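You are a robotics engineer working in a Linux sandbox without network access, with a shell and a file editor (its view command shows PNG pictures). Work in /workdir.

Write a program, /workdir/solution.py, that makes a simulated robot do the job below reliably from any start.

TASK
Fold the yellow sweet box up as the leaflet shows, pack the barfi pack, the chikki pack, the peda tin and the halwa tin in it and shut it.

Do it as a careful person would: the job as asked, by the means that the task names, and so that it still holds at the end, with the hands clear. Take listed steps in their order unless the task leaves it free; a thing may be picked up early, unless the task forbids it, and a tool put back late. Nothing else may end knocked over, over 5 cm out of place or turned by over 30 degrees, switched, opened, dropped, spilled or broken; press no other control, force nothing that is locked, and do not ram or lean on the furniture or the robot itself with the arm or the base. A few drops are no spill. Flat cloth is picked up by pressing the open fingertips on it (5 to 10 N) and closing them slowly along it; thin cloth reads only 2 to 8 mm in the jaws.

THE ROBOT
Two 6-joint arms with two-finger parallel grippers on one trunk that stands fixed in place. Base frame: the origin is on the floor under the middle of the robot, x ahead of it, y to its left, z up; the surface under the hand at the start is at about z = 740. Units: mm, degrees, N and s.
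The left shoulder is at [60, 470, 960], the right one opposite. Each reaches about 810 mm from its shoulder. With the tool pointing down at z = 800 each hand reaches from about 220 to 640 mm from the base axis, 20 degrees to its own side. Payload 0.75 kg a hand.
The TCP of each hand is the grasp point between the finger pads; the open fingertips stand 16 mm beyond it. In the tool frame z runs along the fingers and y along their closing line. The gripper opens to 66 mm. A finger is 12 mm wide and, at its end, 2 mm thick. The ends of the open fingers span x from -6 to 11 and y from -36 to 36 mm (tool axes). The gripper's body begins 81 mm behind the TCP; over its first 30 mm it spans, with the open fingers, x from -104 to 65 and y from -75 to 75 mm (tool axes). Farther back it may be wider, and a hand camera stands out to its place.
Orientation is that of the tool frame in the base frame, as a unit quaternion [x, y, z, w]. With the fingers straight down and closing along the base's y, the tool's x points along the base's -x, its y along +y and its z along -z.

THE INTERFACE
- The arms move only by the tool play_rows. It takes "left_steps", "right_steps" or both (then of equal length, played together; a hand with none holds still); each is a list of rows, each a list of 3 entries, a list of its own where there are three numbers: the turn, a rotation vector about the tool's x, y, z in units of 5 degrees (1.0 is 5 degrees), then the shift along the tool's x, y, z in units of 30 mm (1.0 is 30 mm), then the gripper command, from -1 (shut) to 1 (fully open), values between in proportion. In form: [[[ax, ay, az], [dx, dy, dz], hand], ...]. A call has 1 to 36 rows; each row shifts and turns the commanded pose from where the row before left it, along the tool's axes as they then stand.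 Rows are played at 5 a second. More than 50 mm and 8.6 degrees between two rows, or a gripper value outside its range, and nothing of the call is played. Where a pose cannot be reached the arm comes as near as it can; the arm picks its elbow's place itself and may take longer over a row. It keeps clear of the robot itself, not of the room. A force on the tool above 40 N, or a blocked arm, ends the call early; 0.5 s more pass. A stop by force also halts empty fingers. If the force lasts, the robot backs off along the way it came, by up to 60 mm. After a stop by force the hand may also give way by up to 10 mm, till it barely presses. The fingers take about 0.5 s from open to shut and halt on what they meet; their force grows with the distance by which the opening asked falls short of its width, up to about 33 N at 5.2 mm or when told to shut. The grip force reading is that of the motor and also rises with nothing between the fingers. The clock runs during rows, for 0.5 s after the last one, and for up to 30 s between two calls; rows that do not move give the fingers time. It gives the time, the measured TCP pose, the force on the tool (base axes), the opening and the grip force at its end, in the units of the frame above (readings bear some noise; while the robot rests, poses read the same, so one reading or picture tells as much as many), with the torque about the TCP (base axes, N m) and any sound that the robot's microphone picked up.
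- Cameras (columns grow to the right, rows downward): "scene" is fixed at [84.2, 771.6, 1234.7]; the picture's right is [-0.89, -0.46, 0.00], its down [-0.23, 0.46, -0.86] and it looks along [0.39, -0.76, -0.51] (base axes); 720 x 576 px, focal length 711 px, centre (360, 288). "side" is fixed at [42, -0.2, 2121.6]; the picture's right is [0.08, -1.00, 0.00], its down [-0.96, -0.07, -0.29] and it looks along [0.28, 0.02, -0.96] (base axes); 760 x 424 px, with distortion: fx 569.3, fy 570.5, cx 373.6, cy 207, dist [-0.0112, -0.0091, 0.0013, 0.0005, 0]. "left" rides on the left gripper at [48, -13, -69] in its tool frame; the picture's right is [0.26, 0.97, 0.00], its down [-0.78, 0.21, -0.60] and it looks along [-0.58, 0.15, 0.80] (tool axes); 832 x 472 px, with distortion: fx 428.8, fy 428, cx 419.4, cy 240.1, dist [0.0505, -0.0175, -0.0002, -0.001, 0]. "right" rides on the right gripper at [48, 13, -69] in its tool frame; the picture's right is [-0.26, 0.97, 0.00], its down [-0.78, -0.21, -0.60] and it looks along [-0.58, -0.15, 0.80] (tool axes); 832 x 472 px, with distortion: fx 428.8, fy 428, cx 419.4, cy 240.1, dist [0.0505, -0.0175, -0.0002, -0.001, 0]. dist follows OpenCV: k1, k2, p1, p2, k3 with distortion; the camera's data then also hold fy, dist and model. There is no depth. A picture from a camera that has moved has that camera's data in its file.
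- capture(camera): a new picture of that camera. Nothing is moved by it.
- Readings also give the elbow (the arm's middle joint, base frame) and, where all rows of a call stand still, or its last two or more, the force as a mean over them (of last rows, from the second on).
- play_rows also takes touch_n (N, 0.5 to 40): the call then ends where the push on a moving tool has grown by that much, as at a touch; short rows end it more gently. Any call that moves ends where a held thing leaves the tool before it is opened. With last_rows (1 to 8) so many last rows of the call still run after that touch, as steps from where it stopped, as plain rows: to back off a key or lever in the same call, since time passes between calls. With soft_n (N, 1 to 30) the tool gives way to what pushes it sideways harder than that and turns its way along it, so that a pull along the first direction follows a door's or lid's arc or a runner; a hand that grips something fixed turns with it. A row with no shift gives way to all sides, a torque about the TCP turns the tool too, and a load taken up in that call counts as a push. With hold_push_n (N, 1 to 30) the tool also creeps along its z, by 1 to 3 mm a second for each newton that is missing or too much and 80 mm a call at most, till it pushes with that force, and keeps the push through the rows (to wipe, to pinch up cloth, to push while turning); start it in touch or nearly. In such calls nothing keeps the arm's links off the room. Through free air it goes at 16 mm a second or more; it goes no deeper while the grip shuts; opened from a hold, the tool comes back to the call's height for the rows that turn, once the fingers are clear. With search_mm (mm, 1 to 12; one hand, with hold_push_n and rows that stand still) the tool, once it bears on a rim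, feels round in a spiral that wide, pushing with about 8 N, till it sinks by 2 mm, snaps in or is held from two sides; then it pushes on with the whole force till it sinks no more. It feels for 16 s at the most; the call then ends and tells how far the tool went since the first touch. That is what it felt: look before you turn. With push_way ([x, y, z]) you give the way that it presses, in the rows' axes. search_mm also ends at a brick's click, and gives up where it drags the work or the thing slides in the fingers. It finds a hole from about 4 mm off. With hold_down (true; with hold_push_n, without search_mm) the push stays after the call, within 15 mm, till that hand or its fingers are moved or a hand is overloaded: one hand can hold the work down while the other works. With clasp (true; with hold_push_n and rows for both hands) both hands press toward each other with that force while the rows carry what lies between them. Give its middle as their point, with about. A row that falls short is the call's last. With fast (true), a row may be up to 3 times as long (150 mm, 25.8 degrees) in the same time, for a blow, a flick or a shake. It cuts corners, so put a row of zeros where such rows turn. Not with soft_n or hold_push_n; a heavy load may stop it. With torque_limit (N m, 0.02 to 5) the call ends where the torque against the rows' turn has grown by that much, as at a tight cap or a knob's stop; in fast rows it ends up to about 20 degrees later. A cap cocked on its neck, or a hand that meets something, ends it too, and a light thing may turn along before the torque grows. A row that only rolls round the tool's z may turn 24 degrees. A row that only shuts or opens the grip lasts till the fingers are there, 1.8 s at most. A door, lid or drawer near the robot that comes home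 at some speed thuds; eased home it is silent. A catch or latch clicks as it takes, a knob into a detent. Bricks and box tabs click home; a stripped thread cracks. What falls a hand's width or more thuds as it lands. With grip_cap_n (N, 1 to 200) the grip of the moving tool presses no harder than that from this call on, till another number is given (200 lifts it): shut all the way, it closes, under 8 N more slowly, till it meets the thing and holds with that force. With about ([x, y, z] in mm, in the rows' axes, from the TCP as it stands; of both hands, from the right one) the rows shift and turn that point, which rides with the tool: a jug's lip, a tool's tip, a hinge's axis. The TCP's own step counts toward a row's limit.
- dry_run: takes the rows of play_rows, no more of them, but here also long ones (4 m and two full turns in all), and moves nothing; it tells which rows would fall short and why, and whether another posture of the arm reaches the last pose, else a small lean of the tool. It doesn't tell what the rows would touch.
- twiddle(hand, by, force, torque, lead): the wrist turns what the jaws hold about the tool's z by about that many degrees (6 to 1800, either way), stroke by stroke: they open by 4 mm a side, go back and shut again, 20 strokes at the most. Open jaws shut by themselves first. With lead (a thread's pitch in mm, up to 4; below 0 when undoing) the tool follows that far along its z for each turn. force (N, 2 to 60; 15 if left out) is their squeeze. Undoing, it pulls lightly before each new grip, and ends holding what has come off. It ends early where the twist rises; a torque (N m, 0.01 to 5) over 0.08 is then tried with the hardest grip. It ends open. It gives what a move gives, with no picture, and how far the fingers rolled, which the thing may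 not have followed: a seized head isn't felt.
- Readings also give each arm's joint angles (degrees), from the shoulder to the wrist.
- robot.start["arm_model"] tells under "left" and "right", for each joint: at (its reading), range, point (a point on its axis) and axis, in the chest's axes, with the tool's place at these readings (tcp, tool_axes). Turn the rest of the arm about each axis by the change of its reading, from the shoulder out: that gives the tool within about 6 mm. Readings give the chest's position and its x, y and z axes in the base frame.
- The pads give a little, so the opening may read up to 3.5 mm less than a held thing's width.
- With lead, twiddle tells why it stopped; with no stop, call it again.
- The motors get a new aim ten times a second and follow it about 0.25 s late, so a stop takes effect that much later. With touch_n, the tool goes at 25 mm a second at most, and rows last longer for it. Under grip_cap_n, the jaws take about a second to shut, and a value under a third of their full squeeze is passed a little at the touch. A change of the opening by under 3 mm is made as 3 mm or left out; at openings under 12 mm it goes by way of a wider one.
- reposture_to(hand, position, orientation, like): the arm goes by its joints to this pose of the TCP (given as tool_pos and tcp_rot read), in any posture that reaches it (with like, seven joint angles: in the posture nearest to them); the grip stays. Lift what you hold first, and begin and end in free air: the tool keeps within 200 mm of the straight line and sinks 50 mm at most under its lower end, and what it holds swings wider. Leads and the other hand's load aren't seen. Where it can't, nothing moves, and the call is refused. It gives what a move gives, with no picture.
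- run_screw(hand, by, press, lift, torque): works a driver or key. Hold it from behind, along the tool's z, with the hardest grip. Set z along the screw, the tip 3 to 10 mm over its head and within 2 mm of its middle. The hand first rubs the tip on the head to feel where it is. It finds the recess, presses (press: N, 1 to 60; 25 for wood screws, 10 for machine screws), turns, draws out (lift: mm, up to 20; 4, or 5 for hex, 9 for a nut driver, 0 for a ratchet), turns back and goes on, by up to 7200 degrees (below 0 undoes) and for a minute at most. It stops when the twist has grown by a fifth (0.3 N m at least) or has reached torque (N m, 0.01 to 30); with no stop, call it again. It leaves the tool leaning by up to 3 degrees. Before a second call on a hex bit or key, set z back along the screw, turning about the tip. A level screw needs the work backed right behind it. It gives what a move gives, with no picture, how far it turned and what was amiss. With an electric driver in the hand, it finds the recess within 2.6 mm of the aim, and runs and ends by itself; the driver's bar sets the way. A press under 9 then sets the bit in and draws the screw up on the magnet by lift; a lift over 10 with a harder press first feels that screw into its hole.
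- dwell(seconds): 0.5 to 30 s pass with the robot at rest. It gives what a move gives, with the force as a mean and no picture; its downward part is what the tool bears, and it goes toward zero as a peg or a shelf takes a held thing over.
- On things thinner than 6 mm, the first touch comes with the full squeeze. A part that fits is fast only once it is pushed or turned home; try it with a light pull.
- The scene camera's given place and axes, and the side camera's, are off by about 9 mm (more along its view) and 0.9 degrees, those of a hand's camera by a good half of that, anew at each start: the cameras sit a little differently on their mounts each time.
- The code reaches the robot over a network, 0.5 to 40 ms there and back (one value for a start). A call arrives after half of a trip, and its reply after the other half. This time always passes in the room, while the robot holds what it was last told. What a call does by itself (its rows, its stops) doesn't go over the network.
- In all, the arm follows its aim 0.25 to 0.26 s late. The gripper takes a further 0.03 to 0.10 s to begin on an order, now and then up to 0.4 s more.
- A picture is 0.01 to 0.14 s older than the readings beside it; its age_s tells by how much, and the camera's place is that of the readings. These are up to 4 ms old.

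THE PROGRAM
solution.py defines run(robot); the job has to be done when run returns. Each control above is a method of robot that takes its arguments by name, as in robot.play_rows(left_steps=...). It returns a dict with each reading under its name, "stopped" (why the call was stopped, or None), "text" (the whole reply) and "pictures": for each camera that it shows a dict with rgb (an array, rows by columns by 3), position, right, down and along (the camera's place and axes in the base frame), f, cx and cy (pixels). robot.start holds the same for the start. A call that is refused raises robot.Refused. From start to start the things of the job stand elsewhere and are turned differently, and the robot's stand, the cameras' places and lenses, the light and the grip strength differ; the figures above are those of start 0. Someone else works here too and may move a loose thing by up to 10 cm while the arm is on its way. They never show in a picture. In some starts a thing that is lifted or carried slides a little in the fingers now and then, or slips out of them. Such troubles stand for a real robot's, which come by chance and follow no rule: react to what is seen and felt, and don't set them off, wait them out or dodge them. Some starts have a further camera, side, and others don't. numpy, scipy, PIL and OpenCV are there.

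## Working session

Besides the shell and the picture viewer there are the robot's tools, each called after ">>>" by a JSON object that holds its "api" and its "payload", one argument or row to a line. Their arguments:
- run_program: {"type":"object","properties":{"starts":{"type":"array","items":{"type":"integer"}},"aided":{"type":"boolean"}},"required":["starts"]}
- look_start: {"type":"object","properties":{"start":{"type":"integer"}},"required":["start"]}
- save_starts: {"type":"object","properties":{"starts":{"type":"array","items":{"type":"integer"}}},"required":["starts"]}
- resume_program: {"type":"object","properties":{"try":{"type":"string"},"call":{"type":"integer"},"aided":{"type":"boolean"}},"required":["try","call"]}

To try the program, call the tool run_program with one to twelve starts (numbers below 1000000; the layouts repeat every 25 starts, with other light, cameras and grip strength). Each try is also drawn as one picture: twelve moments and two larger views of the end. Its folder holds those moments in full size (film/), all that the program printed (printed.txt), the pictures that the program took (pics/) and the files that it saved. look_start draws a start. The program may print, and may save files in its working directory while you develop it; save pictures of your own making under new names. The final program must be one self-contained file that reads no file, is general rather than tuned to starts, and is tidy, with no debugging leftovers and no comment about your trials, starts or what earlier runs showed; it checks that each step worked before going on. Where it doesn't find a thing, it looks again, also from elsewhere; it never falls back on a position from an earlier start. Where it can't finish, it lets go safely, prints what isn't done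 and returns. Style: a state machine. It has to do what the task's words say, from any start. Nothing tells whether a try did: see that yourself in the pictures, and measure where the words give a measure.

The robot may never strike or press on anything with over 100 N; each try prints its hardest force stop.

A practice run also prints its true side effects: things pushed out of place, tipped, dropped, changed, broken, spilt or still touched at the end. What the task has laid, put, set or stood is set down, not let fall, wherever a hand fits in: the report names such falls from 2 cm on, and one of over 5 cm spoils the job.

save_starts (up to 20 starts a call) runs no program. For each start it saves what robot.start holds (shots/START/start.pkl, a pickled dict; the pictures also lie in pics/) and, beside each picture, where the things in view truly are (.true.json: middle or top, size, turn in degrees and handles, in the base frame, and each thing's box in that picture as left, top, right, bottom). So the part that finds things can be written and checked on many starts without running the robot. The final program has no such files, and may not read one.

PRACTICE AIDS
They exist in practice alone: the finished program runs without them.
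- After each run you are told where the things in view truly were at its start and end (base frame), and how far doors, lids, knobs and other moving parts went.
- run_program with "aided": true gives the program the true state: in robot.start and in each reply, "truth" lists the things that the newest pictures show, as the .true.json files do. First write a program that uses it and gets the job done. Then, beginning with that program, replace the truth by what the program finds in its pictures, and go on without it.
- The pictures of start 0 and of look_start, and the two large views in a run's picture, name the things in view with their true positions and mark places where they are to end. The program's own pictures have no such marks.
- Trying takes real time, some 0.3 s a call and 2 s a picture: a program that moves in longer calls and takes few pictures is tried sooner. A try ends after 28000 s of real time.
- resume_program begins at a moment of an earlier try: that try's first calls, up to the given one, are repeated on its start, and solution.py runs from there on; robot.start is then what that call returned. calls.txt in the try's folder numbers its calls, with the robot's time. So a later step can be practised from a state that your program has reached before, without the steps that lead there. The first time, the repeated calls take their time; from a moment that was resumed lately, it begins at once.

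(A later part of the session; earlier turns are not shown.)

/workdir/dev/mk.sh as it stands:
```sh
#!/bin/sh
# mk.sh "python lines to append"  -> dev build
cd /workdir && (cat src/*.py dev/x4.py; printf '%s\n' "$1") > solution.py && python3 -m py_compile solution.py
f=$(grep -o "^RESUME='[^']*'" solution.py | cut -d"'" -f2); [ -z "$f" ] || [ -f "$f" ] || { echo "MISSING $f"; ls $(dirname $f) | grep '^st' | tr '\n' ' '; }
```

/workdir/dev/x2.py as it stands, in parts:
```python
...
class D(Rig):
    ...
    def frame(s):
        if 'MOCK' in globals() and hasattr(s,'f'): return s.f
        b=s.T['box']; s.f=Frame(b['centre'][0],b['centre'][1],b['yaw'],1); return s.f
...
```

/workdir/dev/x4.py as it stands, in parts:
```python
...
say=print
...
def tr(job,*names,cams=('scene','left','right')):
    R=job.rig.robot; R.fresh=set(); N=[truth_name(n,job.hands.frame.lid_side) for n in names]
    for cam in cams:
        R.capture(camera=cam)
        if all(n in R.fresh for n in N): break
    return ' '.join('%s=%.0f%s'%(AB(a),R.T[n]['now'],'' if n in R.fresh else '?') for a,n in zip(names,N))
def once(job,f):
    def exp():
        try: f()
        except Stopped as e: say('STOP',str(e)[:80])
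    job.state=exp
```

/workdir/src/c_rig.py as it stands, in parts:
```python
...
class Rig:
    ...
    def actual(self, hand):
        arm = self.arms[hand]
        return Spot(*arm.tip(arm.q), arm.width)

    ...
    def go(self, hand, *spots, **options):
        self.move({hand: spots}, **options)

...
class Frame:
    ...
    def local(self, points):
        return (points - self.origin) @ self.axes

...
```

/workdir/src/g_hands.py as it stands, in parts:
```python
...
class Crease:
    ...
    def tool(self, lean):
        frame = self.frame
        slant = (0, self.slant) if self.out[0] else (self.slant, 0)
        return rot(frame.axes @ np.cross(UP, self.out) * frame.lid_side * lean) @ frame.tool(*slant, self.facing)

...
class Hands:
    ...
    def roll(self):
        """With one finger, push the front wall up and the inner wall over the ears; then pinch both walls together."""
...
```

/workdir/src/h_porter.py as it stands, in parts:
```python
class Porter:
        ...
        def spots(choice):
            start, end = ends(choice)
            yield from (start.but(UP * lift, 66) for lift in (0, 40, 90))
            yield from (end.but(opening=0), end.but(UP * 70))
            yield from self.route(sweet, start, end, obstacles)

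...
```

```bash
cd /workdir && cat src/e_vision.py; cat dev/x4.py
```

```text
# ---------------------------------------------------------------- pictures

class View:
    """A picture freed of lens distortion, where it was taken from, and which of its parts are hidden."""

    def __init__(self, picture, position, axes, doubt):
        self.position, self.axes = position, axes
        self.doubt = np.repeat(doubt, 3)        # of its place (mm) and its axes (degrees)
        self.focal = np.array([picture["f"], picture.get("fy", picture["f"])])
        self.centre = np.array([picture["cx"], picture["cy"]])
        lens = np.array([[self.focal[0], 0, self.centre[0]], [0, self.focal[1], self.centre[1]], [0, 0, 1]])
        distortion = np.array(picture.get("dist", np.zeros(5)), float)
        self.rgb = cv2.GaussianBlur(cv2.undistort(picture["rgb"], lens, distortion).astype(np.float32), (0, 0), 0.8)
        red, green, blue = cv2.split(self.rgb)
        self.chroma = np.minimum(red, 1.25 * green) - blue
        self.yellow = (self.chroma > 0.42 * self.rgb.max(2) + 3).astype(np.uint8)
        inside = cv2.undistort(np.full(red.shape, 255, np.uint8), lens, distortion)
        self.hidden = cv2.dilate((inside < 250).astype(np.uint8), np.ones((5, 5)))

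    def pose(self, error):
        return self.position + error[:3], rot(error[3:]) @ self.axes

    def project(self, points, error=np.zeros(6)):
        position, axes = self.pose(error)
        seen = (points - position) @ axes
        return seen[:, :2] / np.maximum(seen[:, 2:], 5.0) * self.focal + self.centre

    def ground(self, pixels, height):
        """Where the rays through these pixels meet the level at that height above the table."""
        rays = np.c_[(pixels - self.centre) / self.focal, np.ones(len(pixels))] @ self.axes.T
        return self.position + rays * ((TABLE + height - self.position[2]) / np.minimum(rays[:, 2], -0.02))[:, None]

    def hide(self, points, margin):
        ahead = points[(points - self.position) @ self.axes[:, 2] > 5]
        if len(ahead) > 2:
            hull = cv2.convexHull(self.project(ahead).astype(np.int32))
            cv2.fillConvexPoly(self.hidden, hull, 1)
            cv2.polylines(self.hidden, [hull], True, 1, 2 * margin)


def sample(image, pixels, outside):
    x, y = (np.atleast_2d(pixels[..., k]).astype(np.float32) for k in (0, 1))
    return cv2.remap(image, x, y, cv2.INTER_LINEAR, borderValue=outside).reshape(pixels.shape[:-1])


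class Rims:
    """Points along the outlines of the base, of its two slots and of the other panels."""

    def __init__(self, step):
        outlines = [panel[3] for panel in PANELS.values()]
        rims = [rim(outline, step) for outline in outlines[:1] + [SLOT, mirrored(SLOT)] + outlines[1:]]
        counts = [len(points) for points in rims]
        self.points = np.vstack(rims)
        self.panel = np.repeat([0, 0] + list(range(len(PANELS))), counts)
        self.loops = np.split(np.arange(len(self.points)), np.cumsum(counts)[:-1])
        self.next = np.concatenate([np.roll(loop, -1) for loop in self.loops])

    def placed(self, frame, angles):
        """The points, and the normals of their panels, in the base frame."""
        turns, shifts = (np.array(part)[self.panel] for part in zip(*folded(angles).values()))
        return frame.place(np.einsum("nij,nj->ni", turns, self.points) + shifts), turns[:, :, 2] @ frame.axes.T

    def draw(self, pixels, shape):
        mask = np.zeros(shape, np.uint8)
        for k, loop in enumerate(self.loops):
            cv2.fillPoly(mask, [np.round(pixels[loop] * 8).astype(np.int32)], int(k not in (1, 2)), shift=3)
        return mask


COARSE, FINE = Rims(40.0), Rims(4.0)
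# The angles to search for each kind of crease: folded further, a panel lies within the outline of the others.
RANGES = {"front": (-3, 93), "top": (-3, 95), "inner": (-3, 135), "back": (-3, 93), "lid": (-3, 95), "flap": (-3, 105),
          "side": (-3, 98), "ear": (-50, 95), "wing": (-3, 103)}


class Fit:
    """Fits the box's place and angles, and the cameras' errors, to the yellow outlines in some views."""

    def __init__(self, views, frame, angles, frame_doubt, angle_doubts):
        self.views, self.lid_side = views, frame.lid_side
        self.prior = np.r_[frame.origin[:2], frame.yaw, [angles.get(name, 0.0) for name in CREASES], np.zeros(6 * len(views))]
        self.doubt = np.concatenate([frame_doubt, [angle_doubts.get(name, 0.01) for name in CREASES]]
                                    + [view.doubt for view in views])
        self.values = self.prior.copy()
        self.first_view = 3 + len(CREASES)
        self.ranges = np.vstack([[(-np.inf, np.inf)] * 3, [RANGES[name.split()[-1]] for name in CREASES], [(-np.inf, np.inf)] * 6 * len(views)])
        self.small = [((view.yellow[2::4, 2::4] > 0), view.hidden[2::4, 2::4] == 0) for view in views]
        self.information, self.agreement = None, 0.0

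    def box(self, values=None):
        values = self.values if values is None else values
        return Frame(*values[:3], self.lid_side), dict(zip(CREASES, values[3:]))

    def pixels(self, rims, values):
        """In each view, the outlines of those faces that the panels turn to it."""
        points, normals = rims.placed(*self.box(values))
        for view, error in zip(self.views, values[self.first_view:].reshape(-1, 6)):
            facing = np.sign(((view.position - points) * normals).sum(1, keepdims=True))
            yield view.project(points + CARD / 2 * facing * normals, error)

    def cost(self, values):
        cost = 3 * np.sum(((values - self.prior) / self.doubt) ** 2)
        for pixels, (yellow, free) in zip(self.pixels(COARSE, values), self.small):
            drawn = COARSE.draw((pixels - 2) / 4, yellow.shape) > 0
            cost += np.count_nonzero(drawn & free & ~yellow) - np.count_nonzero(drawn & yellow)
        return cost

    def search(self):
        """Bring the areas to overlap, one doubtful value after the other, in ever smaller steps."""
        loose = np.flatnonzero(self.doubt > 3.5)
        best = self.cost(self.values)
        for scale, counts in ((0.5, range(-5, 6)), (0.5, (-1, 1)), (0.25, (-2, -1, 1, 2)), (0.25, (-1, 1)), (0.1, (-2, -1, 1, 2)),
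                              (0.1, (-1, 1)), (0.04, (-2, -1, 1, 2))):
            for k in loose:
                start = self.values.copy()
                for count in counts:
                    trial = start.copy()
                    trial[k] += count * scale * self.doubt[k]
                    cost = self.cost(trial) if self.ranges[k, 0] < trial[k] < self.ranges[k, 1] else np.inf
                    if cost < best:
                        best, self.values = cost, trial
        return best

    def edges(self, view, pixels, reach):
        """For the points on the drawn outline: their numbers, their normals, their distances to the outline seen (nan: none),
        and whether the picture bears them out."""
        tangent = pixels[FINE.next] - pixels
        length = np.linalg.norm(tangent, axis=1)
        normal = tangent[:, ::-1] * (1, -1) / np.maximum(length, 1e-6)[:, None]
        middle = pixels + tangent / 2
        drawn = FINE.draw(pixels, view.hidden.shape).astype(np.float32)
        before, after = (sample(drawn, middle + side * 2.5 * normal, 0.5) for side in (-1, 1))
        normal *= np.sign(before - after)[:, None]
        chosen = np.flatnonzero((np.abs(before - after) > 0.8) & (length > 0.7) & (length < 40)
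                                & (sample(view.hidden, middle, 1) == 0))
        if not len(chosen):
            return chosen, normal[chosen], np.zeros(0), np.zeros(0, bool)
        steps = np.arange(-reach - 2, reach + 2.5)
        along = middle[chosen, None] + steps[:, None] * normal[chosen, None]
        chroma, yellow, hidden = sample(view.chroma, along, 0), sample(view.yellow, along, 0), sample(view.hidden, along, 1)
        drop = chroma[:, :-2] - chroma[:, 2:]
        early, peak, late = drop[:, :-2], drop[:, 1:-1], drop[:, 2:]
        found = ((peak >= early) & (peak > late) & (chroma[:, 4:] < 0.55 * chroma[:, :-4] - 3)
                 & (yellow[:, :-4] > 0) & (hidden[:, 4:] == 0))
        offsets = np.where(found, steps[2:-2] + (late - early) / np.maximum(4 * peak - 2 * early - 2 * late, 1e-6), np.inf)
        nearest = offsets[np.arange(len(chosen)), np.abs(offsets).argmin(1)]
        borne_out = (np.abs(nearest) < 3) | (yellow[:, reach - 3] > yellow[:, reach + 6])
        return chosen, normal[chosen], np.where(np.isfinite(nearest), nearest, np.nan), borne_out

    def refine(self, reaches=(24, 16, 12, 8, 6, 4, 4)):
        """Draw the outlines onto the edges that are seen."""
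        free = np.flatnonzero(self.doubt > 0.02)
        for reach in reaches:
            now = list(self.pixels(FINE, self.values))
            moved = [list(self.pixels(FINE, self.values + 0.01 * (np.arange(len(self.values)) == k))) for k in free]
            slopes, offsets, agreeing = [], [], 0
            for index, view in enumerate(self.views):
                chosen, normal, offset, borne_out = self.edges(view, now[index], reach)
                agreeing += np.count_nonzero(borne_out)
                change = np.array([pixels[index] - now[index] for pixels in moved]) / 0.01
                slopes.append(((change[:, chosen] + change[:, FINE.next[chosen]]) / 2 * normal).sum(2).T)
                offsets.append(offset)
            slope, offset = np.vstack(slopes), np.concatenate(offsets)
            self.agreement = agreeing / max(len(offset), 40)
            slope, offset = slope[np.isfinite(offset)], offset[np.isfinite(offset)]
            step, firmness = np.zeros(len(free)), self.doubt[free] ** -2.0
            for _ in range(4):
                weights = 0.2 / (1 + ((offset - slope @ step) / (reach / 4)) ** 2) * min(1.0, 6 / reach)
                self.information = slope.T @ (slope * weights[:, None])
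                step = np.linalg.solve(self.information + np.diag(firmness),
                                       slope.T @ (weights * offset) + firmness * (self.prior - self.values)[free])
            self.values[free] += step
        return self


def find_leaflet(view):
    """Points all over the sloping leaflet, placed by the two large pictures at its foot; none if these are not seen."""
    _, _, stats, centres = cv2.connectedComponentsWithStats(view.yellow)
    marks = [(area, mark) for area, mark in zip(stats[:, 4], view.ground(centres, 43)) if 100 < area < 5000 and LEAFLET < mark[0] < 900]
    pairs = [(min(area, second_area), left, right) for (area, left), (second_area, right) in itertools.permutations(marks, 2)
             if 160 < left[1] - right[1] < 270 and abs(left[0] - right[0]) < 80]
    if not pairs:
        return np.zeros((0, 3))
    _, left, right = max(pairs, key=lambda pair: pair[0])
    across = left - right
    upwards = cos(60) * np.cross(across, UP) + sin(60) * np.linalg.norm(across) * UP
    return np.array([right + a * across + u * upwards for a in np.linspace(-0.62, 1.57, 20) for u in np.linspace(-0.23, 1.23, 13)])


class Sweet:
    """A pack or a tin: its look, its size, and where it was last seen."""

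    def __init__(self, name, hues, saturation, size):
        self.name, self.hues, self.saturation = name, hues, saturation
        length, width, height = self.length, self.width, self.height = size
        self.round = length == width
        self.radius = width / 2 if self.round else np.hypot(length, width) / 2
        self.place, self.yaw, self.held_by, self.viewed, self.packed = None, 0.0, None, False, False
        if self.round:
            ring = np.array([(cos(a), sin(a), 0) for a in range(0, 360, 10)])
            self.corners = np.vstack([ring * (width / 2 - 1), ring * (width / 2 - 2) + height * UP])
        else:
            self.corners = np.array([(x * length / 2, y * width / 2, z * height) for x in (-1, 1) for y in (-1, 1) for z in (0, 1)])

    def points(self, x, y, yaw, floor=0.0):
        return self.corners @ rot_z(yaw).T + (x, y, TABLE + floor)

    def surface(self):
        if self.place is None:
            return np.zeros((0, 3))
        corners = self.points(*self.place, self.yaw)
        return corners[::3] if self.round else ((corners[:, None] + corners) / 2).reshape(-1, 3)

    def colour(self, view, on_card):
        """The pixels of its colour; on the card, without the dark or thin patches that shade and blur give that hue."""
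        hue, saturation, value = cv2.split(cv2.cvtColor(view.rgb, cv2.COLOR_RGB2HSV))
        low, high = self.hues
        mask = ((hue - low) % 360 < high - low) & (saturation > self.saturation) & (saturation * value > 8)
        strong = mask & (saturation > self.saturation + 0.11)
        if on_card:
            bright = mask & (value > 0.55 * cv2.dilate(cv2.erode(value * strong, np.ones((3, 3))), np.ones((81, 81))))
            mask = cv2.morphologyEx(bright.astype(np.uint8), cv2.MORPH_OPEN, np.ones((3, 3))) > 0
        return mask & (cv2.dilate(cv2.erode(strong.astype(np.uint8), np.ones((2, 2))), np.ones((9, 9))) > 0)

    def finds(self, view, floor=0.0):
        """For each patch of its colour: how badly its outline fits there (mm), and the x, y and yaw that fit best."""
        mask, found = self.colour(view, floor > 0), []
        ways = np.array([(cos(a), sin(a)) for a in range(0, 360, 10)])
        count, labels = cv2.connectedComponents(cv2.dilate(mask.astype(np.uint8), np.ones((9, 9))))
        for label in range(1, count):
            pixels = np.argwhere(mask & (labels == label))[:, ::-1]
            middle = view.ground((pixels.min(0) + pixels.max(0))[None] / 2, floor + self.height / 2)[0]
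            scale = (middle - view.position) @ view.axes[:, 2] / view.focal[0]
            if not (180 < middle[0] < 850 and abs(middle[1]) < 620 and 150 < len(pixels) * scale ** 2 < 6000):
                continue
            reach = (pixels @ ways.T).max(0) + 0.3
            open_ways = sample(view.hidden, pixels[(pixels @ ways.T).argmax(0)] + 3 * ways, 1) == 0

            def misses(pose):
                miss = ((view.project(self.points(*pose, floor)) @ ways.T).max(0) - reach) * scale
                return np.where(open_ways, miss, np.minimum(miss, 0) + 0.05 * miss)

            best = min((least_squares(misses, (*middle[:2], yaw), loss="soft_l1", max_nfev=15)
                        for yaw in ((0,) if self.round else range(0, 180, 30))), key=lambda solution: solution.cost)
            fill = len(pixels) / cv2.contourArea(cv2.convexHull(view.project(self.points(*best.x, floor)).astype(np.float32)))
            if fill > 0.15:
                found.append((np.sqrt(np.mean(best.fun ** 2)) + 6 * np.mean(~open_ways), best.x))
        return sorted(found, key=lambda find: find[0])


def list_sweets():
    return [Sweet("barfi pack", (80, 160), 0.19, (62, 44, 22)), Sweet("chikki pack", (-15, 11), 0.34, (62, 40, 20)),
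            Sweet("peda tin", (205, 245), 0.29, (50, 50, 22)), Sweet("halwa tin", (11, 29), 0.44, (50, 50, 22))]


# ================================================================ DEV ONLY
import pickle, sys, os, io, time, traceback
np.set_printoptions(precision=1, suppress=True, linewidth=220)
def mock(): return 'MOCK' in globals()
say=print
def print(*a):
    if mock() or globals().get('LOUD'): say(*a)
    else:
        t=' '.join(map(str,a))
        if t.startswith(('! T','DONE','until')) or 'stopped' in t or 'reach' in t: say(t[:100])
    if not mock():
        with open('trace.txt','a') as f: say(*a,file=f)
TN={'front':'front wall','top':'wall top','inner':'inner wall','back':'back wall','lid':'lid','flap':'lid flap'}
def truth_name(n,ls):
    if n in TN: return TN[n]
    side,part=n.split(' ',1); return ('right ' if (side=='far')==(ls>0) else 'left ')+part.replace('wing','lid wing')
AB=lambda n:''.join(w[0] for w in n.split()) if ' ' in n else n[:2]
class Proxy:
    def __init__(s,robot): s.r=robot; s.start=robot.start; s.Refused=robot.Refused; s.n=0; s.T={}; s.fresh=set(); s.take(robot.start); s.pics=[]
    def take(s,r):
        for t in r.get('truth',[]):
            n=t['name'].replace('yellow sweet box','').strip() or 'box'; s.T[n]=t; s.fresh.add(n)
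    def __getattr__(s,name):
        def call(**k):
            r=getattr(s.r,name)(**k); s.n+=1; s.take(r)
            extra=[l for l in r.get('text','').split('\n') if l and not l.startswith(('left_','right_','time_s','chest','truth','stops so far','left joints','right joints'))] if name!='capture' else []
            fr=[f.name for f in traceback.extract_stack()[-9:-1] if f.name not in ('play','move','go','run','work','call','note')][-3:]
            if not mock():
                if extra: print(s.n,fr[-1],'>>',' | '.join(e[:110] for e in extra))
                with open('log.txt','a') as f: f.write('%d %s %s %s\n'%(s.n,name[:4],'.'.join(fr),' '.join('%s F%s w%.0f g%.0f'%(h[0],np.round(r[h+'_wrist_force']).astype(int),r[h+'_width'],r[h+'_gripper_force']) for h in HANDS) if name!='capture' else k))
            return r
        return call
_play=Rig.play
def play(s,steps,free=False,**o):
    d=zmin=mg=xmin=lf=bx=1e9
    for i in range(max(len(p) for p in steps.values())):
        T={}
        for h,a in s.arms.items():
            q,op,_=steps[h][min(i,len(steps[h])-1)] if h in steps else (a.aim,a.opening,0)
            T[h]=Spot(*a.tip(q),op); mg=min(mg,joint_room(q))
        for h,g in (HANDS,HANDS[::-1]):
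            X=T[h].points(); d=min(d,T[g].distance(X)); zmin=min(zmin,X[48:,2].min()-TABLE); xmin=min(xmin,X[:,0].min())
            if JOB.porter and len(JOB.porter.leaflet): lf=min(lf,T[h].distance(JOB.porter.leaflet))
    if d<6 or zmin<8 or mg<-4.5 or xmin<172 or lf<10: print('  !call %d hands %.0f table %.0f margin %.0f x %.0f leaflet %.0f'%(s.robot.n+1,d,zmin,mg,xmin,lf),*[f.name for f in traceback.extract_stack()[-6:-1] if f.name not in ('move','go')][-3:])
    try: _play(s,steps,free and not mock(),**o)
    finally:
        if mock():
            for h in steps: s.arms[h].q=s.arms[h].aim.copy(); s.arms[h].width=max(9,s.arms[h].opening)
            s.clicks=2
        else:
            with open('log.txt','a') as f: f.write('      '+' '.join('%s e%s'%(h[0],((s.actual(h).tip-Spot(*s.arms[h].tip(steps[h][-1][0]),0).tip)@(JOB.hands.frame.axes if JOB.hands else np.eye(3))).round(1)) for h in steps)+'\n')
Rig.play=play
def snapshot(job):
    rig=job.rig
    return dict(arms={h:dict(a.__dict__) for h,a in rig.arms.items()},clicks=rig.clicks,eyes={k:v for k,v in job.eyes.__dict__.items() if k!='rig'},
        frame=job.hands and (*job.hands.frame.origin[:2],job.hands.frame.yaw,job.hands.frame.lid_side),angles=job.hands and dict(job.hands.angles),porter=job.porter and job.porter.leaflet,
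        sweets=[(w.place,w.yaw,w.packed) for w in job.sweets],tries=dict(job.tries),doubts=dict(job.doubts),fold_to=dict(job.fold_to),locked=job.locked,state=job.state.__name__,n=rig.robot.n,T=rig.robot.T)
def restore(job,d):
    for h in HANDS: job.rig.arms[h].__dict__.update(d['arms'][h])
    job.rig.clicks=d['clicks']; job.eyes.__dict__.update(d['eyes']); job.rig.robot.n=d['n']; job.rig.robot.T=dict(d['T'],**job.rig.robot.T)
    if d['frame']: job.hands=Hands(job.rig,Frame(*d['frame'])); job.hands.angles=d['angles']
    if d['porter'] is not None: job.porter=Porter(job.hands,job.eyes,job.sweets,d['porter'])
    for w,x in zip(job.sweets,d['sweets']): w.place,w.yaw,w.packed=x
    job.tries=Counter(d['tries']); job.doubts=d['doubts']; job.fold_to=d['fold_to']; job.locked=d.get('locked',()); job.state=getattr(job,d['state'])
def true_frame(T,ls):
    b=T['box']; return Frame(b['centre'][0],b['centre'][1],b['yaw'] if ls>0 else wrap(b['yaw']+180),ls)
class Done(Exception): pass
class Dev(Job):
    shown={}
    def __setattr__(s,k,v):
        s.__dict__[k]=v
        if k=='state' and v and 'locked' in s.__dict__ and not mock():
            pickle.dump(snapshot(s),open('st%03d.pkl'%s.rig.robot.n,'wb'))
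            if v.__name__!=s.shown.get('state'): s.shown['state']=v.__name__; print(s.rig.robot.n,'==',v.__name__,'t=%.0f'%s.rig.reply['time_s'])
        if k=='state' and v and v.__name__==globals().get('UNTIL'): raise Done
    def fit(s,views):
        h=s.hands; before=dict(frame=(*h.frame.origin[:2],h.frame.yaw,h.frame.lid_side),angles=dict(h.angles),doubts=dict(s.doubts))
        fit=Job.fit(s,views); f,a=fit.box(); R=s.rig.robot; T=R.T; out=[]
        pickle.dump(dict(before,views=[v.raw for v in views],T=T,fresh=R.fresh),open('look%03d.pkl'%R.n,'wb'))
        for n in CREASES:
            t=T.get(truth_name(n,f.lid_side),{}).get('now') if truth_name(n,f.lid_side) in R.fresh else None
            if abs(a[n]-s.shown.get(n,0))>3 or (t is not None and abs(a[n]-t)>3 and abs(a[n]-t-s.shown.get(n+'e',0))>2):
                s.shown[n]=a[n]; out.append('%s=%.0f'%(AB(n),a[n])+('' if t is None else '(%.0f)'%t)); s.shown[n+'e']=0 if t is None else a[n]-t
        e=''
        if 'box' in T: g=true_frame(T,f.lid_side); e='e%.1f,%.1f,%.1f'%(*(f.origin-g.origin)[:2],f.yaw-g.yaw)+(' tilt%d'%T['box']['tilt'] if T['box']['tilt'] else '')
        print(R.n,'look %.2f [%.0f %.0f %.0f]'%(fit.agreement,*f.origin[:2],f.yaw),e,*out); R.fresh=set()
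        if globals().get('STRICT',1) and (fit.agreement<0.5 or T.get('box',{}).get('tilt',0)>8): raise Done
        return fit
    def recover(s):
        Job.recover(s); s.state=s.state
    def peer(s,sweet,place,distance):
        F=Job.peer(s,sweet,place,distance); t=s.rig.robot.T.get(sweet.name)
        pickle.dump(dict(view=LAST[0],name=sweet.name,T=s.rig.robot.T),open('peer%03d.pkl'%s.rig.robot.n,'wb'))
        print(s.rig.robot.n,'peer',sweet.name[:5],place.round(),*['%.1f:%s'%(m,x.round()) for m,x in F[:2]],*(['e',F[0][1][:2]-t['centre'][:2],'' if sweet.round else round(wrap(2*(F[0][1][2]-t['yaw']))/2),'z',t['centre'][2]-740,'t',t['tilt']] if F and t else []))
        return F
_st=Porter.offset
def still(s,hand,sweet):
    F=sweet.finds(s.eyes.take(hand)); pickle.dump(dict(view=LAST[0],name=sweet.name,T=s.rig.robot.T),open('peer%03d.pkl'%s.rig.robot.n,'wb'))
    print(s.rig.robot.n,'above',sweet.name[:5],*['%.1f:%s %.0f'%(m,x[:2]-sweet.place,wrap(2*(x[2]-sweet.yaw))/2) for m,x in F[:2]]); return _st(s,hand,sweet)
Porter.offset=still
_init=Stopped.__init__
def sinit(s,*a):
    _init(s,*a)
    if not a[0].startswith(('stopped','a pose')): print(JOB.rig.robot.n,'stopped:',a[0])
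Stopped.__init__=sinit
LAST=[None]
_view=Eyes.view
def view(s,name,picture,doubt):
    v=_view(s,name,picture,doubt); p=dict(picture,rgb=cv2.imencode('.png',picture['rgb'])[1]); v.raw=LAST[0]=(p,v.position,v.axes,doubt,np.packbits(v.hidden)); return v
Eyes.view=view
class Mocked(Job):
    def fit(s,views):
        class F:
            agreement=1
            def box(_): return s.hands.frame,s.hands.angles
        s.rig.clicks=1; return F()
    def peer(s,sweet,place,distance):
        sweet.finds=lambda *a:[(0,np.r_[sweet.place,sweet.yaw])]; return Job.peer(s,sweet,place,distance)
    def find_blank(s):
        s.stand_aside(HANDS); T=s.rig.robot.T; s.hands=Hands(s.rig,true_frame(T,1 if abs(T['box']['yaw'])<90 else -1)); s.eyes.take=lambda *a:None
        for w in s.sweets: w.place,w.yaw=np.array(T[w.name]['centre'][:2]),T[w.name]['yaw']
        for h in HANDS:
            for spot in s.eyes.survey(h,s.hands.frame,14): s.rig.travel({h:spot})
            s.stand_aside([h])
        p=s.rig.robot.start['pictures']['scene']; s.porter=Porter(s.hands,s.eyes,s.sweets,find_leaflet(View(p,np.array(p['position'],float),camera_axes(p),(1,1)))); s.porter.holds=lambda *a:True; s.porter.offset=lambda *a:np.zeros(3); s.porter.release=lambda w,spot,r=s.porter.release:(setattr(s.rig.arms[w.held_by],'width',w.width),r(w,spot))
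        for w in s.sweets: s.locate(w)
        s.look(); return s.fold_sides
    def put_by(s,w): a=w.place; Job.put_by(s,w); print('pick put_by',w.name,a,w.place)
def run(robot):
    global JOB
    if 'RESUME' in globals() and not mock(): Eyes.__init__=lambda s,rig:setattr(s,'rig',rig)
    JOB=job=(Mocked if mock() else Dev)(Proxy(robot))
    if 'RESUME' in globals() and not mock(): restore(job,pickle.load(open(RESUME,'rb')))
    if 'prepare' in globals(): prepare(job)
    try: job.work(); print('DONE',job.rig.robot.n,'t=%.0f'%job.rig.reply['time_s'],{k:v for k,v in job.tries.items() if v>1})
    except Done: print('until',job.rig.robot.n)
    except Trouble as t: print('! TROUBLE',t); job.let_go(); job.stand_aside(HANDS)
def tr(job,*names,cams=('scene','left','right')):
    R=job.rig.robot; R.fresh=set(); N=[truth_name(n,job.hands.frame.lid_side) for n in names]
    for cam in cams:
        R.capture(camera=cam)
        if all(n in R.fresh for n in N): break
    return ' '.join('%s=%.0f%s'%(AB(a),R.T[n]['now'],'' if n in R.fresh else '?') for a,n in zip(names,N))
def once(job,f):
    def exp():
        try: f()
        except Stopped as e: say('STOP',str(e)[:80])
    job.state=exp
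```

```bash
cd /workdir && cat dev/e27.py; echo ------; cat dev/e28.py; echo -----; sed -n '/roll_front/,$p' runs/092_start9/trace.txt | cut -c1-220 | head -50
```

```text
def prepare(job):
    rig=job.rig; H=job.hands; wait=rig.wait
    def rep():
        ar=rig.arms[H.front]; say(rig.robot.n,'w%.0f g%.0f'%(ar.width,ar.squeeze),ar.force.round(),rig.arms[H.back].force.round(),rig.clicks,tr(job,'front','top','inner',cams=(H.front,'scene')))
    rig.wait=lambda s:(wait(s),rep())
    def f():
        H.roll(); rep(); H.seat(); rep()
    once(job,f)
------
def prepare(job):
    rig=job.rig; H=job.hands; go=rig.go; roll=H.roll; wait=rig.wait
    def rep(hand):
        A=rig.actual(hand); ar=rig.arms[hand]
        fi=max((H.frame.local(A.tip+g*A.opening/2*A.tool[:,1]) for g in(-1,1)),key=lambda p:p[1])
        say(rig.robot.n,fi.round(),'w%.0f g%.0f'%(ar.width,ar.squeeze),ar.force.round(),rig.clicks,tr(job,'front','top','inner','near side','far side','near front ear','far front ear',cams=(hand,'scene')))
    def slow(hand,*spots,**k):
        if len(spots)<10: return go(hand,*spots,**k)
        go(hand,*spots[:4],**k); rep(hand)
        for s in spots[4:]:
            go(hand,s,**k); rep(hand)
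    def r():
        rig.go=slow; roll(); rep(H.front); rig.wait=lambda s:(wait(s),rep(H.front)); H.seat(); raise Done
    H.roll=r
    job.recover=lambda:(_ for _ in ()).throw(Done()) if rig.go is slow else Dev.recover(job)
-----
285 == roll_front t=744
291 roll >> stopped in row 36 (right hand): the held thing left the tool; the commanded pose is now the measured one
370 look 0.96 [400 -17 -2] e-0.6,0.3,-0.3 fr=51(50) to=20(57) in=74(36) ffe=90(88) fbe=87(89) nbe=78(86)
439 seat >> stopped in row 2 (left hand): the force on the tool passed its limit at 42 N (the readings are from after the 
  !call 441 hands 5 table 167 margin 18 x 227 leaflet 229 look part rise
448 look 0.98 [404 -14 -4] e0.1,0.4,-0.2 fs=89(92) fbe=91(89)
530 look 0.95 [403 -9 -5] e0.0,0.5,0.2 to=34(57) in=57(36) fbe=87(89)
612 look 0.96 [404 -7 -5] e-0.1,0.5,-0.3 to=20(57) in=74(36) fbe=96(88) nfe=83(89)
622 look 0.95 [395 -30 -2] e-0.0,0.2,-0.0 to=19(54) ffe=85(88) fbe=92(88) nfe=87(89)
691 seat >> stopped in row 2 (left hand): the force on the tool passed its limit at 40 N (the readings are from after the 
  !call 693 hands 2 table 166 margin 15 x 223 leaflet 234 look part rise
700 look 0.96 [396 -24 -4] e0.1,0.6,-0.6 to=26(57) in=68(36) ffe=91(88)
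766 seat >> stopped in row 2 (left hand): the force on the tool passed its limit at 40 N (the readings are from after the 
  !call 768 hands 3 table 165 margin 18 x 221 leaflet 235 look part rise
775 look 0.97 [399 -19 -6] e-0.3,0.3,0.2 to=15(57) in=76(36)
844 seat >> stopped in row 2 (left hand): the force on the tool passed its limit at 40 N (the readings are from after the 
  !call 846 hands 4 table 167 margin 23 x 224 leaflet 237 look part rise
853 look 0.98 [398 -16 -7] e-0.2,0.7,-0.2 in=73(36) ffe=79(88) fbe=100(88) nbe=81(86)
! TROUBLE could not lock the front wall
```

```bash
cd /workdir && sh dev/mk.sh "RESUME='/workdir/runs/092_start9/st285.pkl'
$(cat dev/e28.py)"
```

```text
(no output)
```

>>> {"api": "resume_program", "payload": {
  "try": "092_start9",
  "call": 285,
  "aided": true
}}

```text
start 9: the program ran to its end; ended at 812 s after 57 calls; force stops 0; side effects: none; picture: runs/093_start9/film.png
truly, at the start (base frame, mm): yellow sweet box middle [457.0, -111.0, 741.0], turned -10.0 degrees; barfi pack middle [644.0, -427.0, 751.0], turned 45.0 degrees; yellow sweet box inside top [457.0, -110.0, 743.0], turned -10.0 degrees; chikki pack middle [443.0, -365.0, 750.0], turned -69.0 degrees; peda tin middle [435.0, 243.0, 751.0], turned 167.0 degrees; halwa tin middle [590.0, 332.0, 751.0], turned -38.0 degrees; yellow sweet box wall top middle [435.0, -236.0, 741.0], turned to -0.0 degrees (shut 90.0, open 0.0); yellow sweet box inner wall middle [430.0, -264.0, 741.0], turned to -0.0 degrees (shut 90.0, open 0.0); yellow sweet box front wall middle [440.0, -207.0, 741.0], turned to -0.0 degrees (shut 90.0, open 0.0); yellow sweet box left lid wing middle [396.0, 95.0, 741.0], turned to 0.0 degrees (shut 90.0, open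 0.0); yellow sweet box left front ear middle [335.0, -189.0, 741.0], turned to -0.0 degrees (shut 90.0, open 0.0); yellow sweet box left back ear middle [369.0, 3.0, 741.0], turned to 0.0 degrees (shut 90.0, open 0.0); yellow sweet box right front ear middle [545.0, -226.0, 741.0], turned to -0.0 degrees (shut 90.0, open 0.0); yellow sweet box left side middle [352.0, -93.0, 741.0], turned to -0.0 degrees (shut 90.0, open 0.0); yellow sweet box lid middle [490.0, 75.0, 741.0], turned to -0.0 degrees (shut 90.0, open 0.0); yellow sweet box right side middle [563.0, -130.0, 741.0], turned to -0.0 degrees (shut 90.0, open 0.0)
truly, at the end (base frame, mm): yellow sweet box middle [397.0, -27.0, 742.0], turned -2.0 degrees; barfi pack middle [644.0, -427.0, 751.0], turned 45.0 degrees; yellow sweet box inside top [398.0, -26.0, 743.0], turned -2.0 degrees; chikki pack middle [443.0, -365.0, 750.0], turned -69.0 degrees; peda tin middle [469.0, 352.0, 751.0], turned 168.0 degrees; halwa tin middle [590.0, 332.0, 751.0], turned -38.0 degrees; yellow sweet box wall top middle [395.0, -96.0, 792.0], turned to 91.9 degrees (shut 90.0, open 0.0); yellow sweet box left side middle [317.0, -24.0, 767.0], turned to 91.5 degrees (shut 90.0, open 0.0); yellow sweet box right front ear middle [446.0, -98.0, 766.0], turned to 89.6 degrees (shut 90.0, open 0.0); yellow sweet box front wall middle [395.0, -99.0, 767.0], turned to 89.5 degrees (shut 90.0, open 0.0); yellow sweet box inner wall middle [395.0, -92.0, 767.0], turned to 87.3 degrees (shut 90.0, open 0.0); yellow sweet box left back ear middle [348.0, 44.0, 766.0], turned to 86.9 degrees (shut 90.0, open 0.0); yellow sweet box left front ear middle [343.0, -94.0, 766.0], turned to 89.6 degrees (shut 90.0, open 0.0); yellow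 sweet box right side middle [478.0, -30.0, 767.0], turned to 91.5 degrees (shut 90.0, open 0.0); yellow sweet box back wall middle [401.0, 70.0, 742.0], turned to -0.2 degrees (shut 90.0, open 0.0); yellow sweet box right back ear middle [452.0, 39.0, 766.0], turned to 89.4 degrees (shut 90.0, open 0.0)
truly, parts that move: yellow sweet box wall top turns from 90 (shut) to 0 (open) degrees: -0 at the start, -0 to 94.1 on the way, 91.9 at the end; yellow sweet box inner wall turns from 90 (shut) to 0 (open) degrees: -0 at the start, -0 to 136.1 on the way, 87.3 at the end; yellow sweet box front wall turns from 90 (shut) to 0 (open) degrees: -0 at the start, -0.2 to 90.5 on the way, 89.5 at the end; yellow sweet box left lid wing turns from 90 (shut) to 0 (open) degrees: 0 at the start, 0 to 0.6 on the way, 0.6 at the end; yellow sweet box left front ear turns from 90 (shut) to 0 (open) degrees: -0 at the start, -66.2 to 172 on the way, 89.6 at the end; yellow sweet box left back ear turns from 90 (shut) to 0 (open) degrees: 0 at the start, -66.2 to 169.2 on the way, 86.9 at the end; yellow sweet box right front ear turns from 90 (shut) to 0 (open) degrees: -0 at the start, -76.6 to 171.1 on the way, 89.6 at the end; yellow sweet box left side turns from 90 (shut) to 0 (open) degrees: -0 at the start, -0 to 157.1 on the way, 91.5 at the end
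291 [  28. -140.   54.] w20 g0 [-1. -3. -6.] 0 fr=16 to=15 in=41 ns=92 fs=92 nfe=89 ffe=87
293 [  30. -119.   65.] w46 g0 [-7. -7.  4.] 0 fr=25 to=18 in=55 ns=92 fs=92 nfe=89 ffe=88
295 [ 31. -99.  73.] w58 g0 [-7. -7.  5.] 0 fr=43 to=17 in=56 ns=92 fs=92 nfe=89 ffe=88
297 [ 31. -78.  76.] w58 g0 [-3. -4.  5.] 0 fr=58 to=17 in=60 ns=92 fs=92 nfe=89 ffe=89
299 [ 30. -60.  75.] w48 g0 [-6. -5.  5.] 0 fr=71 to=16 in=61 ns=92 fs=92 nfe=89 ffe=89
301 [ 30. -47.  71.] w35 g2 [-8. -8.  7.] 0 fr=90 to=13 in=53 ns=92 fs=92 nfe=90 ffe=90
303 [ 30. -48.  60.] w29 g0 [-6. -8.  7.] 0 fr=90 to=21 in=70 ns=92 fs=92 nfe=90 ffe=90
305 [ 30. -47.  48.] w26 g1 [-6. -7.  7.] 0 fr=90 to=22 in=99 ns=92 fs=92 nfe=90 ffe=90
307 [ 29. -45.  38.] w26 g1 [-6. -8.  6.] 0 fr=90 to=20 in=117 ns=92 fs=92 nfe=90 ffe=90
309 [ 27. -43.  33.] w35 g2 [3. 5. 5.] 0 fr=86 to=17 in=121 ns=92 fs=92 nfe=90 ffe=90
311 [ 26. -48.  23.] w34 g0 [2. 3. 5.] 0 fr=90 to=18 in=134 ns=92 fs=92 nfe=90 ffe=90
313 [ 26. -51.  23.] w21 g6 [ 8. 12. -0.] 0 fr=90 to=21 in=136 ns=92 fs=92 nfe=90 ffe=90
321 [ 25. -55.  21.] w18 g6 [2. 1. 1.] 0 fr=90 to=31 in=132 ns=92 fs=92 nfe=90 ffe=90
325 [ 25. -59.  21.] w15 g5 [5. 6. 2.] 0 fr=90 to=40 in=128 ns=92 fs=92 nfe=90 ffe=90
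329 [ 25. -65.  20.] w8 g16 [-2. -2.  0.] 0 fr=90 to=60 in=120 ns=92 fs=92 nfe=90 ffe=90
333 [ 25. -66.  19.] w8 g17 [8. 9. 8.] 0 fr=90 to=69 in=111 ns=92 fs=92 nfe=90 ffe=90
337 [ 26. -66.  19.] w8 g17 [-5. -5. 21.] 0 fr=90 to=71 in=109 ns=92 fs=92 nfe=90 ffe=90
until 342
```

```bash
cd /workdir && awk '$1>=286 && $1<=345 {p=1} $1>345 && $1 ~ /^[0-9]+$/ {p=0} p' runs/092_start9/log.txt | cut -c1-150 | head -90; ls runs/092_start9/film runs/092_start9/pics | head -40
```

```text
286 play hold.approach.travel l F[-6  6  2] w0 g26 r F[ 5  1 -3] w66 g0
      l e[-0.6 -2.  -1.6]
287 play roll.hold.approach l F[-5  5  3] w0 g26 r F[ 6  2 -3] w66 g0
      l e[-0.8  0.2 -0.8]
288 play roll_front.roll.hold l F[ 1 -3 23] w0 g26 r F[ 5  1 -2] w66 g0
      l e[ 0.  -1.1  1.8]
289 play roll.approach.travel l F[ 1 -2 24] w0 g26 r F[-6 -2  2] w0 g25
      r e[-0.8 -0.6 -1.7]
290 play roll_front.roll.approach l F[ 1 -1 24] w0 g26 r F[-5 -2  5] w0 g25
      r e[-0.5 -0.3 -0.6]
291 play roll_front.roll l F[1 2 5] w0 g26 r F[5 5 2] w26 g2
292 play roll_front.roll l F[ 0 -1 21] w0 g26 r F[4 4 2] w26 g2
      l e[0.3 0.2 1.2]
293 play roll_front.roll l F[ 0  0 22] w0 g26 r F[1 3 6] w34 g0
      r e[-4.5  2.7 -0.8]
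294 play roll_front.roll l F[ 0  0 22] w0 g26 r F[ 0  5 -1] w22 g8
      r e[-5.4  5.7  2.1]
295 play roll_front.seat l F[-1 -1 21] w0 g26 r F[10 11  5] w22 g8
      r e[ 0.3  0.1 -0.1]
296 play roll_front.seat.rise l F[ 1  0 -4] w0 g26 r F[9 9 6] w22 g8
      l e[-2.5  1.2 -5.3]
297 play roll_front.seat.travel l F[-3  9  2] w0 g26 r F[6 5 3] w22 g8
      l e[-0.5  1.2 -1.2]
298 repo roll_front.seat.travel l F[-4  8  1] w0 g25 r F[5 5 5] w22 g8
299 play roll_front.seat l F[-5 12  1] w0 g25 r F[5 4 4] w22 g8
      l e[ 2.   3.5 -2.1]
300 play roll_front.seat l F[ 1 -2  5] w0 g26 r F[4 4 4] w22 g8
      l e[ 0.5  2.4 -3.2]
301 play roll_front.seat l F[-1  3 17] w0 g26 r F[6 4 3] w22 g8
      l e[ 0.7  2.1 -2.1]
302 dwel roll_front.seat.wait l F[-2  3 17] w0 g26 r F[5 4 4] w22 g8
303 play roll_front.seat l F[-1  3 18] w0 g25 r F[4 4 3] w22 g8
      r e[-0.2 -1.1 -0. ]
304 play roll_front.seat l F[ 1 -2 24] w0 g26 r F[5 4 3] w22 g8
      l e[ 0.5  1.9 -2.2]
305 dwel roll_front.seat.wait l F[ 0 -1 25] w0 g25 r F[5 3 4] w22 g8
306 play roll_front.seat l F[ 0 -2 26] w0 g26 r F[4 3 3] w22 g8
      r e[-0.2 -1.1 -0. ]
307 play roll_front.seat l F[ 0  0 28] w0 g26 r F[4 4 3] w22 g8
      l e[ 0.2  1.8 -2.3]
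308 dwel roll_front.seat.wait l F[ 1  1 30] w0 g26 r F[4 3 4] w22 g8
309 play roll_front.seat l F[ 1  0 29] w0 g26 r F[4 3 3] w22 g8
      r e[-0.7 -1.6 -0.5]
310 play roll_front.seat l F[ 0  2 28] w0 g26 r F[4 3 5] w22 g8
      l e[-0.1  2.  -2.4]
311 dwel roll_front.seat.wait l F[-1  3 30] w0 g26 r F[2 3 3] w22 g9
312 play roll_front.seat l F[-2  3 31] w0 g26 r F[2 3 4] w22 g8
      r e[-0.9 -1.3 -0.4]
313 play roll_front.seat l F[ 1 -2 34] w0 g25 r F[3 2 3] w22 g8
      l e[-0.3  2.5 -3.1]
314 dwel roll_front.seat.wait l F[ 1 -1 36] w0 g26 r F[2 3 4] w22 g8
315 play roll_front.seat l F[ 1 -2 36] w0 g26 r F[3 1 3] w22 g8
      r e[-0.9 -1.3 -0.4]
316 play roll_front.seat l F[ 0 -1 -4] w0 g26 r F[2 1 5] w22 g8
      l e[-1.7  1.2 -6.8]
317 play roll_front.seat l F[ 1 -2 -5] w0 g26 r F[-4 -5 -1] w27 g2
      r e[-0.7  0.2  3.7]
318 play roll_front.seat l F[ 1 -3 -4] w0 g25 r F[-2 -3 16] w22 g6
      r e[ 0.1 -1.5  1. ]
319 play roll_front.seat l F[-5 10  2] w0 g26 r F[-2 -3 16] w22 g7
      l e[-0.4  1.8 -1.3]
320 play roll_front.seat l F[-2  4  8] w0 g25 r F[-2 -3 15] w22 g6
      l e[ 0.6  1.6 -3.1]
321 play roll_front.seat l F[ 3 -3 16] w0 g26 r F[ 0 -3 16] w22 g7
      l e[ 0.6  1.4 -2.5]
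322 dwel roll_front.seat.wait l F[ 2 -2 17] w0 g26 r F[-1 -3 15] w22 g6
323 play roll_front.seat l F[ 1 -2 17] w0 g26 r F[ 8 11  5] w22 g7
      r e[ 0.2  0.6 -0.1]
324 play roll_front.seat l F[ 4 -6 25] w0 g26 r F[ 9 10  5] w22 g7
      l e[ 0.1  0.7 -1.4]
325 dwel roll_front.seat.wait l F[ 3 -7 24] w0 g26 r F[ 8 10  4] w22 g7
326 play roll_front.seat l F[ 4 -6 26] w0 g25 r F[ 8 10  4] w22 g7
      r e[-0.5  1.2  0.4]
327 play roll_front.seat l F[-2  6 28] w0 g26 r F[9 9 5] w22 g6
      l e[-0.3  1.  -1.5]
328 dwel roll_front.seat.wait l F[-2  5 28] w0 g25 r F[5 5 3] w22 g7
329 play roll_front.seat l F[-2  4 27] w0 g26 r F[4 6 2] w22 g7
      r e[-0.6  1.1 -0.1]
330 play roll_front.seat l F[ 0  1 31] w0 g26 r F[4 5 3] w22 g7
      l e[-0.   1.7 -2.3]
331 dwel roll_front.seat.wait l F[ 1  0 32] w0 g25 r F[3 4 3] w22 g6
332 play roll_front.seat l F[ 0  1 32] w0 g26 r F[2 5 4] w22 g7
      r e[-0.6  1.1 -0.1]
333 play roll_front.seat l F[  5 -10  35] w0 g26 r F[3 4 4] w22 g7
      l e[-0.2  1.4 -1.9]
334 dwel roll_front.seat.wait l F[ 4 -9 36] w0 g26 r F[4 5 4] w22 g7
335 play roll_front.seat l F[  4 -10  36] w0 g25 r F[3 5 2] w22 g7
      r e[-0.9  0.8 -0.1]
336 play roll_front.seat l F[ 0 -2 -6] w0 g26 r F[3 4 4] w22 g6
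      l e[-1.4  1.  -6. ]
runs/092_start9/film:
00_0s.png
01_87s.png
02_163s.png
03_284s.png
04_479s.png
05_612s.png
06_744s.png
07_873s.png
08_1120s.png
09_1389s.png
10_1505s.png
11_1629s.png

runs/092_start9/pics:
000_left.json
000_left.png
000_right.json
000_right.png
000_scene.json
000_scene.png
000_side.json
000_side.png
005_scene.json
005_scene.png
009_left.json
009_left.png
012_left.json
012_left.png
014_left.json
014_left.png
017_left.json
017_left.png
019_left.json
019_left.png
022_left.json
022_left.png
026_left.json
026_left.png
029_left.json
```

```bash
cd /workdir && cat > dev/e40.py <<'EOF'
def prepare(job):
    def f():
        say(tr(job,'front','top','inner','near side','far side','near front ear','far front ear',cams=('right','left','scene','side')))
    once(job,f)
EOF
sh dev/mk.sh "RESUME='/workdir/runs/092_start9/st285.pkl'
$(cat dev/e40.py)"
```

```text
(no output)
```

>>> {"api": "resume_program", "payload": {
  "try": "092_start9",
  "call": 291,
  "aided": true
}}

```text
start 9: the program ran to its end; ended at 767 s after 1 calls; force stops 0; side effects: sweet box is still touched; sweet box front is still touched; sweet box inner is still touched; picture: runs/094_start9/film.png
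truly, at the start (base frame, mm): yellow sweet box middle [457.0, -111.0, 741.0], turned -10.0 degrees; barfi pack middle [644.0, -427.0, 751.0], turned 45.0 degrees; yellow sweet box inside top [457.0, -110.0, 743.0], turned -10.0 degrees; chikki pack middle [443.0, -365.0, 750.0], turned -69.0 degrees; peda tin middle [435.0, 243.0, 751.0], turned 167.0 degrees; halwa tin middle [590.0, 332.0, 751.0], turned -38.0 degrees; yellow sweet box wall top middle [435.0, -236.0, 741.0], turned to -0.0 degrees (shut 90.0, open 0.0); yellow sweet box inner wall middle [430.0, -264.0, 741.0], turned to -0.0 degrees (shut 90.0, open 0.0); yellow sweet box front wall middle [440.0, -207.0, 741.0], turned to -0.0 degrees (shut 90.0, open 0.0); yellow sweet box left lid wing middle [396.0, 95.0, 741.0], turned to 0.0 degrees (shut 90.0, open 0.0); yellow sweet box left front ear middle [335.0, -189.0, 741.0], turned to -0.0 degrees (shut 90.0, open 0.0); yellow sweet box left back ear middle [369.0, 3.0, 741.0], turned to 0.0 degrees (shut 90.0, open 0.0); yellow sweet box right front ear middle [545.0, -226.0, 741.0], turned to -0.0 degrees (shut 90.0, open 0.0); yellow sweet box left side middle [352.0, -93.0, 741.0], turned to -0.0 degrees (shut 90.0, open 0.0); yellow sweet box lid middle [490.0, 75.0, 741.0], turned to -0.0 degrees (shut 90.0, open 0.0); yellow sweet box right side middle [563.0, -130.0, 741.0], turned to -0.0 degrees (shut 90.0, open 0.0)
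truly, at the end (base frame, mm): yellow sweet box middle [398.0, -25.0, 741.0], turned -1.0 degrees; barfi pack middle [644.0, -427.0, 751.0], turned 45.0 degrees; yellow sweet box inside top [398.0, -24.0, 743.0], turned -1.0 degrees; chikki pack middle [443.0, -365.0, 750.0], turned -69.0 degrees; peda tin middle [469.0, 352.0, 751.0], turned 168.0 degrees; halwa tin middle [590.0, 332.0, 751.0], turned -38.0 degrees; yellow sweet box wall top middle [397.0, -93.0, 793.0], turned to 80.9 degrees (shut 90.0, open 0.0); yellow sweet box right front ear middle [448.0, -94.0, 766.0], turned to 90.9 degrees (shut 90.0, open 0.0); yellow sweet box inner wall middle [397.0, -70.0, 777.0], turned to 48.4 degrees (shut 90.0, open 0.0); yellow sweet box back wall middle [401.0, 72.0, 742.0], turned to 0.2 degrees (shut 90.0, open 0.0); yellow sweet box front wall middle [397.0, -97.0, 767.0], turned to 90.5 degrees (shut 90.0, open 0.0); yellow sweet box left back ear middle [348.0, 46.0, 766.0], turned to 86.9 degrees (shut 90.0, open 0.0); yellow sweet box right back ear middle [452.0, 42.0, 766.0], turned to 89.6 degrees (shut 90.0, open 0.0); yellow sweet box right side middle [479.0, -27.0, 767.0], turned to 91.5 degrees (shut 90.0, open 0.0); yellow sweet box left front ear middle [345.0, -92.0, 766.0], turned to 91.0 degrees (shut 90.0, open 0.0); yellow sweet box left side middle [318.0, -23.0, 767.0], turned to 91.5 degrees (shut 90.0, open 0.0)
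truly, parts that move: yellow sweet box wall top turns from 90 (shut) to 0 (open) degrees: -0 at the start, -0 to 80.9 on the way, 80.9 at the end; yellow sweet box inner wall turns from 90 (shut) to 0 (open) degrees: -0 at the start, -0 to 48.4 on the way, 48.4 at the end; yellow sweet box front wall turns from 90 (shut) to 0 (open) degrees: -0 at the start, -0 to 90.5 on the way, 90.5 at the end; yellow sweet box left lid wing turns from 90 (shut) to 0 (open) degrees: 0 at the start, 0 to 0.6 on the way, 0.6 at the end; yellow sweet box left front ear turns from 90 (shut) to 0 (open) degrees: -0 at the start, -0 to 91 on the way, 91 at the end; yellow sweet box left back ear turns from 90 (shut) to 0 (open) degrees: 0 at the start, 0 to 86.9 on the way, 86.9 at the end; yellow sweet box right front ear turns from 90 (shut) to 0 (open) degrees: -0 at the start, -0 to 90.9 on the way, 90.9 at the end; yellow sweet box left side turns from 90 (shut) to 0 (open) degrees: -0 at the start, -0 to 91.9 on the way, 91.5 at the end
fr=90 to=81 in=48 ns=92 fs=92 nfe=91 ffe=91
DONE 286 t=767 {'bring the box to its place of work': 2, 'prise up the far side': 2, 'fold the far s
```

```bash
cd /workdir && for r in 083_start0 083_start1 083_start2 083_start4 083_start7 084_start13 084_start3 084_start5 084_start6 084_start8 092_start9 092_start11 092_start12 092_start17; do echo "$r: $(sed -n '1,/roll_front/p' runs/$r/trace.txt | grep -o ' \(to\|in\|fr\)=[-0-9()]*' | tr -d '\n')  | $(grep 'roll >>' runs/$r/trace.txt | cut -c1-60)"; done; grep -n "roll" NOTES* 2>/dev/null | head
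```

```text
083_start0:  to=9(2) in=6(17) to=15(1) in=2(17)  | 245 roll >> stopped in row 34 (right hand): the held thing l
083_start1:   | 
083_start2:  to=9(2) in=6(17) fr=3(1) to=11(2) in=3(17)  | 
083_start4:   | 
083_start7:  to=8(1) in=6(15) to=11(1) in=3(14)  | 
084_start13:  to=9(2) in=7(16) to=12(2) in=5(16)  | 
084_start3:  to=9(2) in=9(17) in=11(16)  | 
084_start5:  to=9(2) in=6(16) to=13(1) in=2(16)  | 
084_start6:  to=9(2) in=7(15) to=14(2) in=2(15)  | 
084_start8:  to=9(2) in=6(16) to=16(1) in=-1(15)  | 
092_start9:  to=9(3) in=8(16)  | 291 roll >> stopped in row 36 (right hand): the held thing l
092_start11:  in=20(14) to=-5(1) in=25(14) fr=-3(0)  | 
092_start12:  to=9(2) in=7(15) to=11(2) in=2(15)  | 321 roll >> stopped in row 36 (right hand): the held thing l
322 roll >> stopped in row 2 (right hand): the held thing le
092_start17:  to=9(3) in=8(16) to=11(2) in=3(15)  | 293 roll >> stopped in row 35 (left hand): the held thing lesed: can't read runs/083_start1/trace.txt: No such file or directory
grep: runs/083_start1/trace.txt: No such file or directory
sed: can't read runs/083_start4/trace.txt: No such file or directory
grep: runs/083_start4/trace.txt: No such file or directory
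```

```bash
cd /workdir && cat > dev/e41.py <<'EOF'
def prepare(job):
    rig=job.rig; H=job.hands; go=rig.go; roll=H.roll; wait=rig.wait
    def rep(hand):
        A=rig.actual(hand); ar=rig.arms[hand]
        fi=max((H.frame.local(A.tip+g*A.opening/2*A.tool[:,1]) for g in(-1,1)),key=lambda p:p[1])
        say(rig.robot.n,fi.round(),'w%.0f g%.0f'%(ar.width,ar.squeeze),ar.force.round(),rig.clicks,tr(job,'front','top','inner',cams=(hand,'scene')))
    def slow(hand,*spots,**k):
        if len(spots)<10: return go(hand,*spots,**k)
        go(hand,*spots[:K],**k); rep(hand)
        for s in spots[K:K2]:
            go(hand,s,**k); rep(hand)
        raise Done
    def r():
        rig.go=slow; roll()
    H.roll=r
EOF
sh dev/mk.sh "RESUME='/workdir/runs/092_start9/st285.pkl'
K=7;K2=11
$(cat dev/e41.py)"
```

```text
(no output)
```

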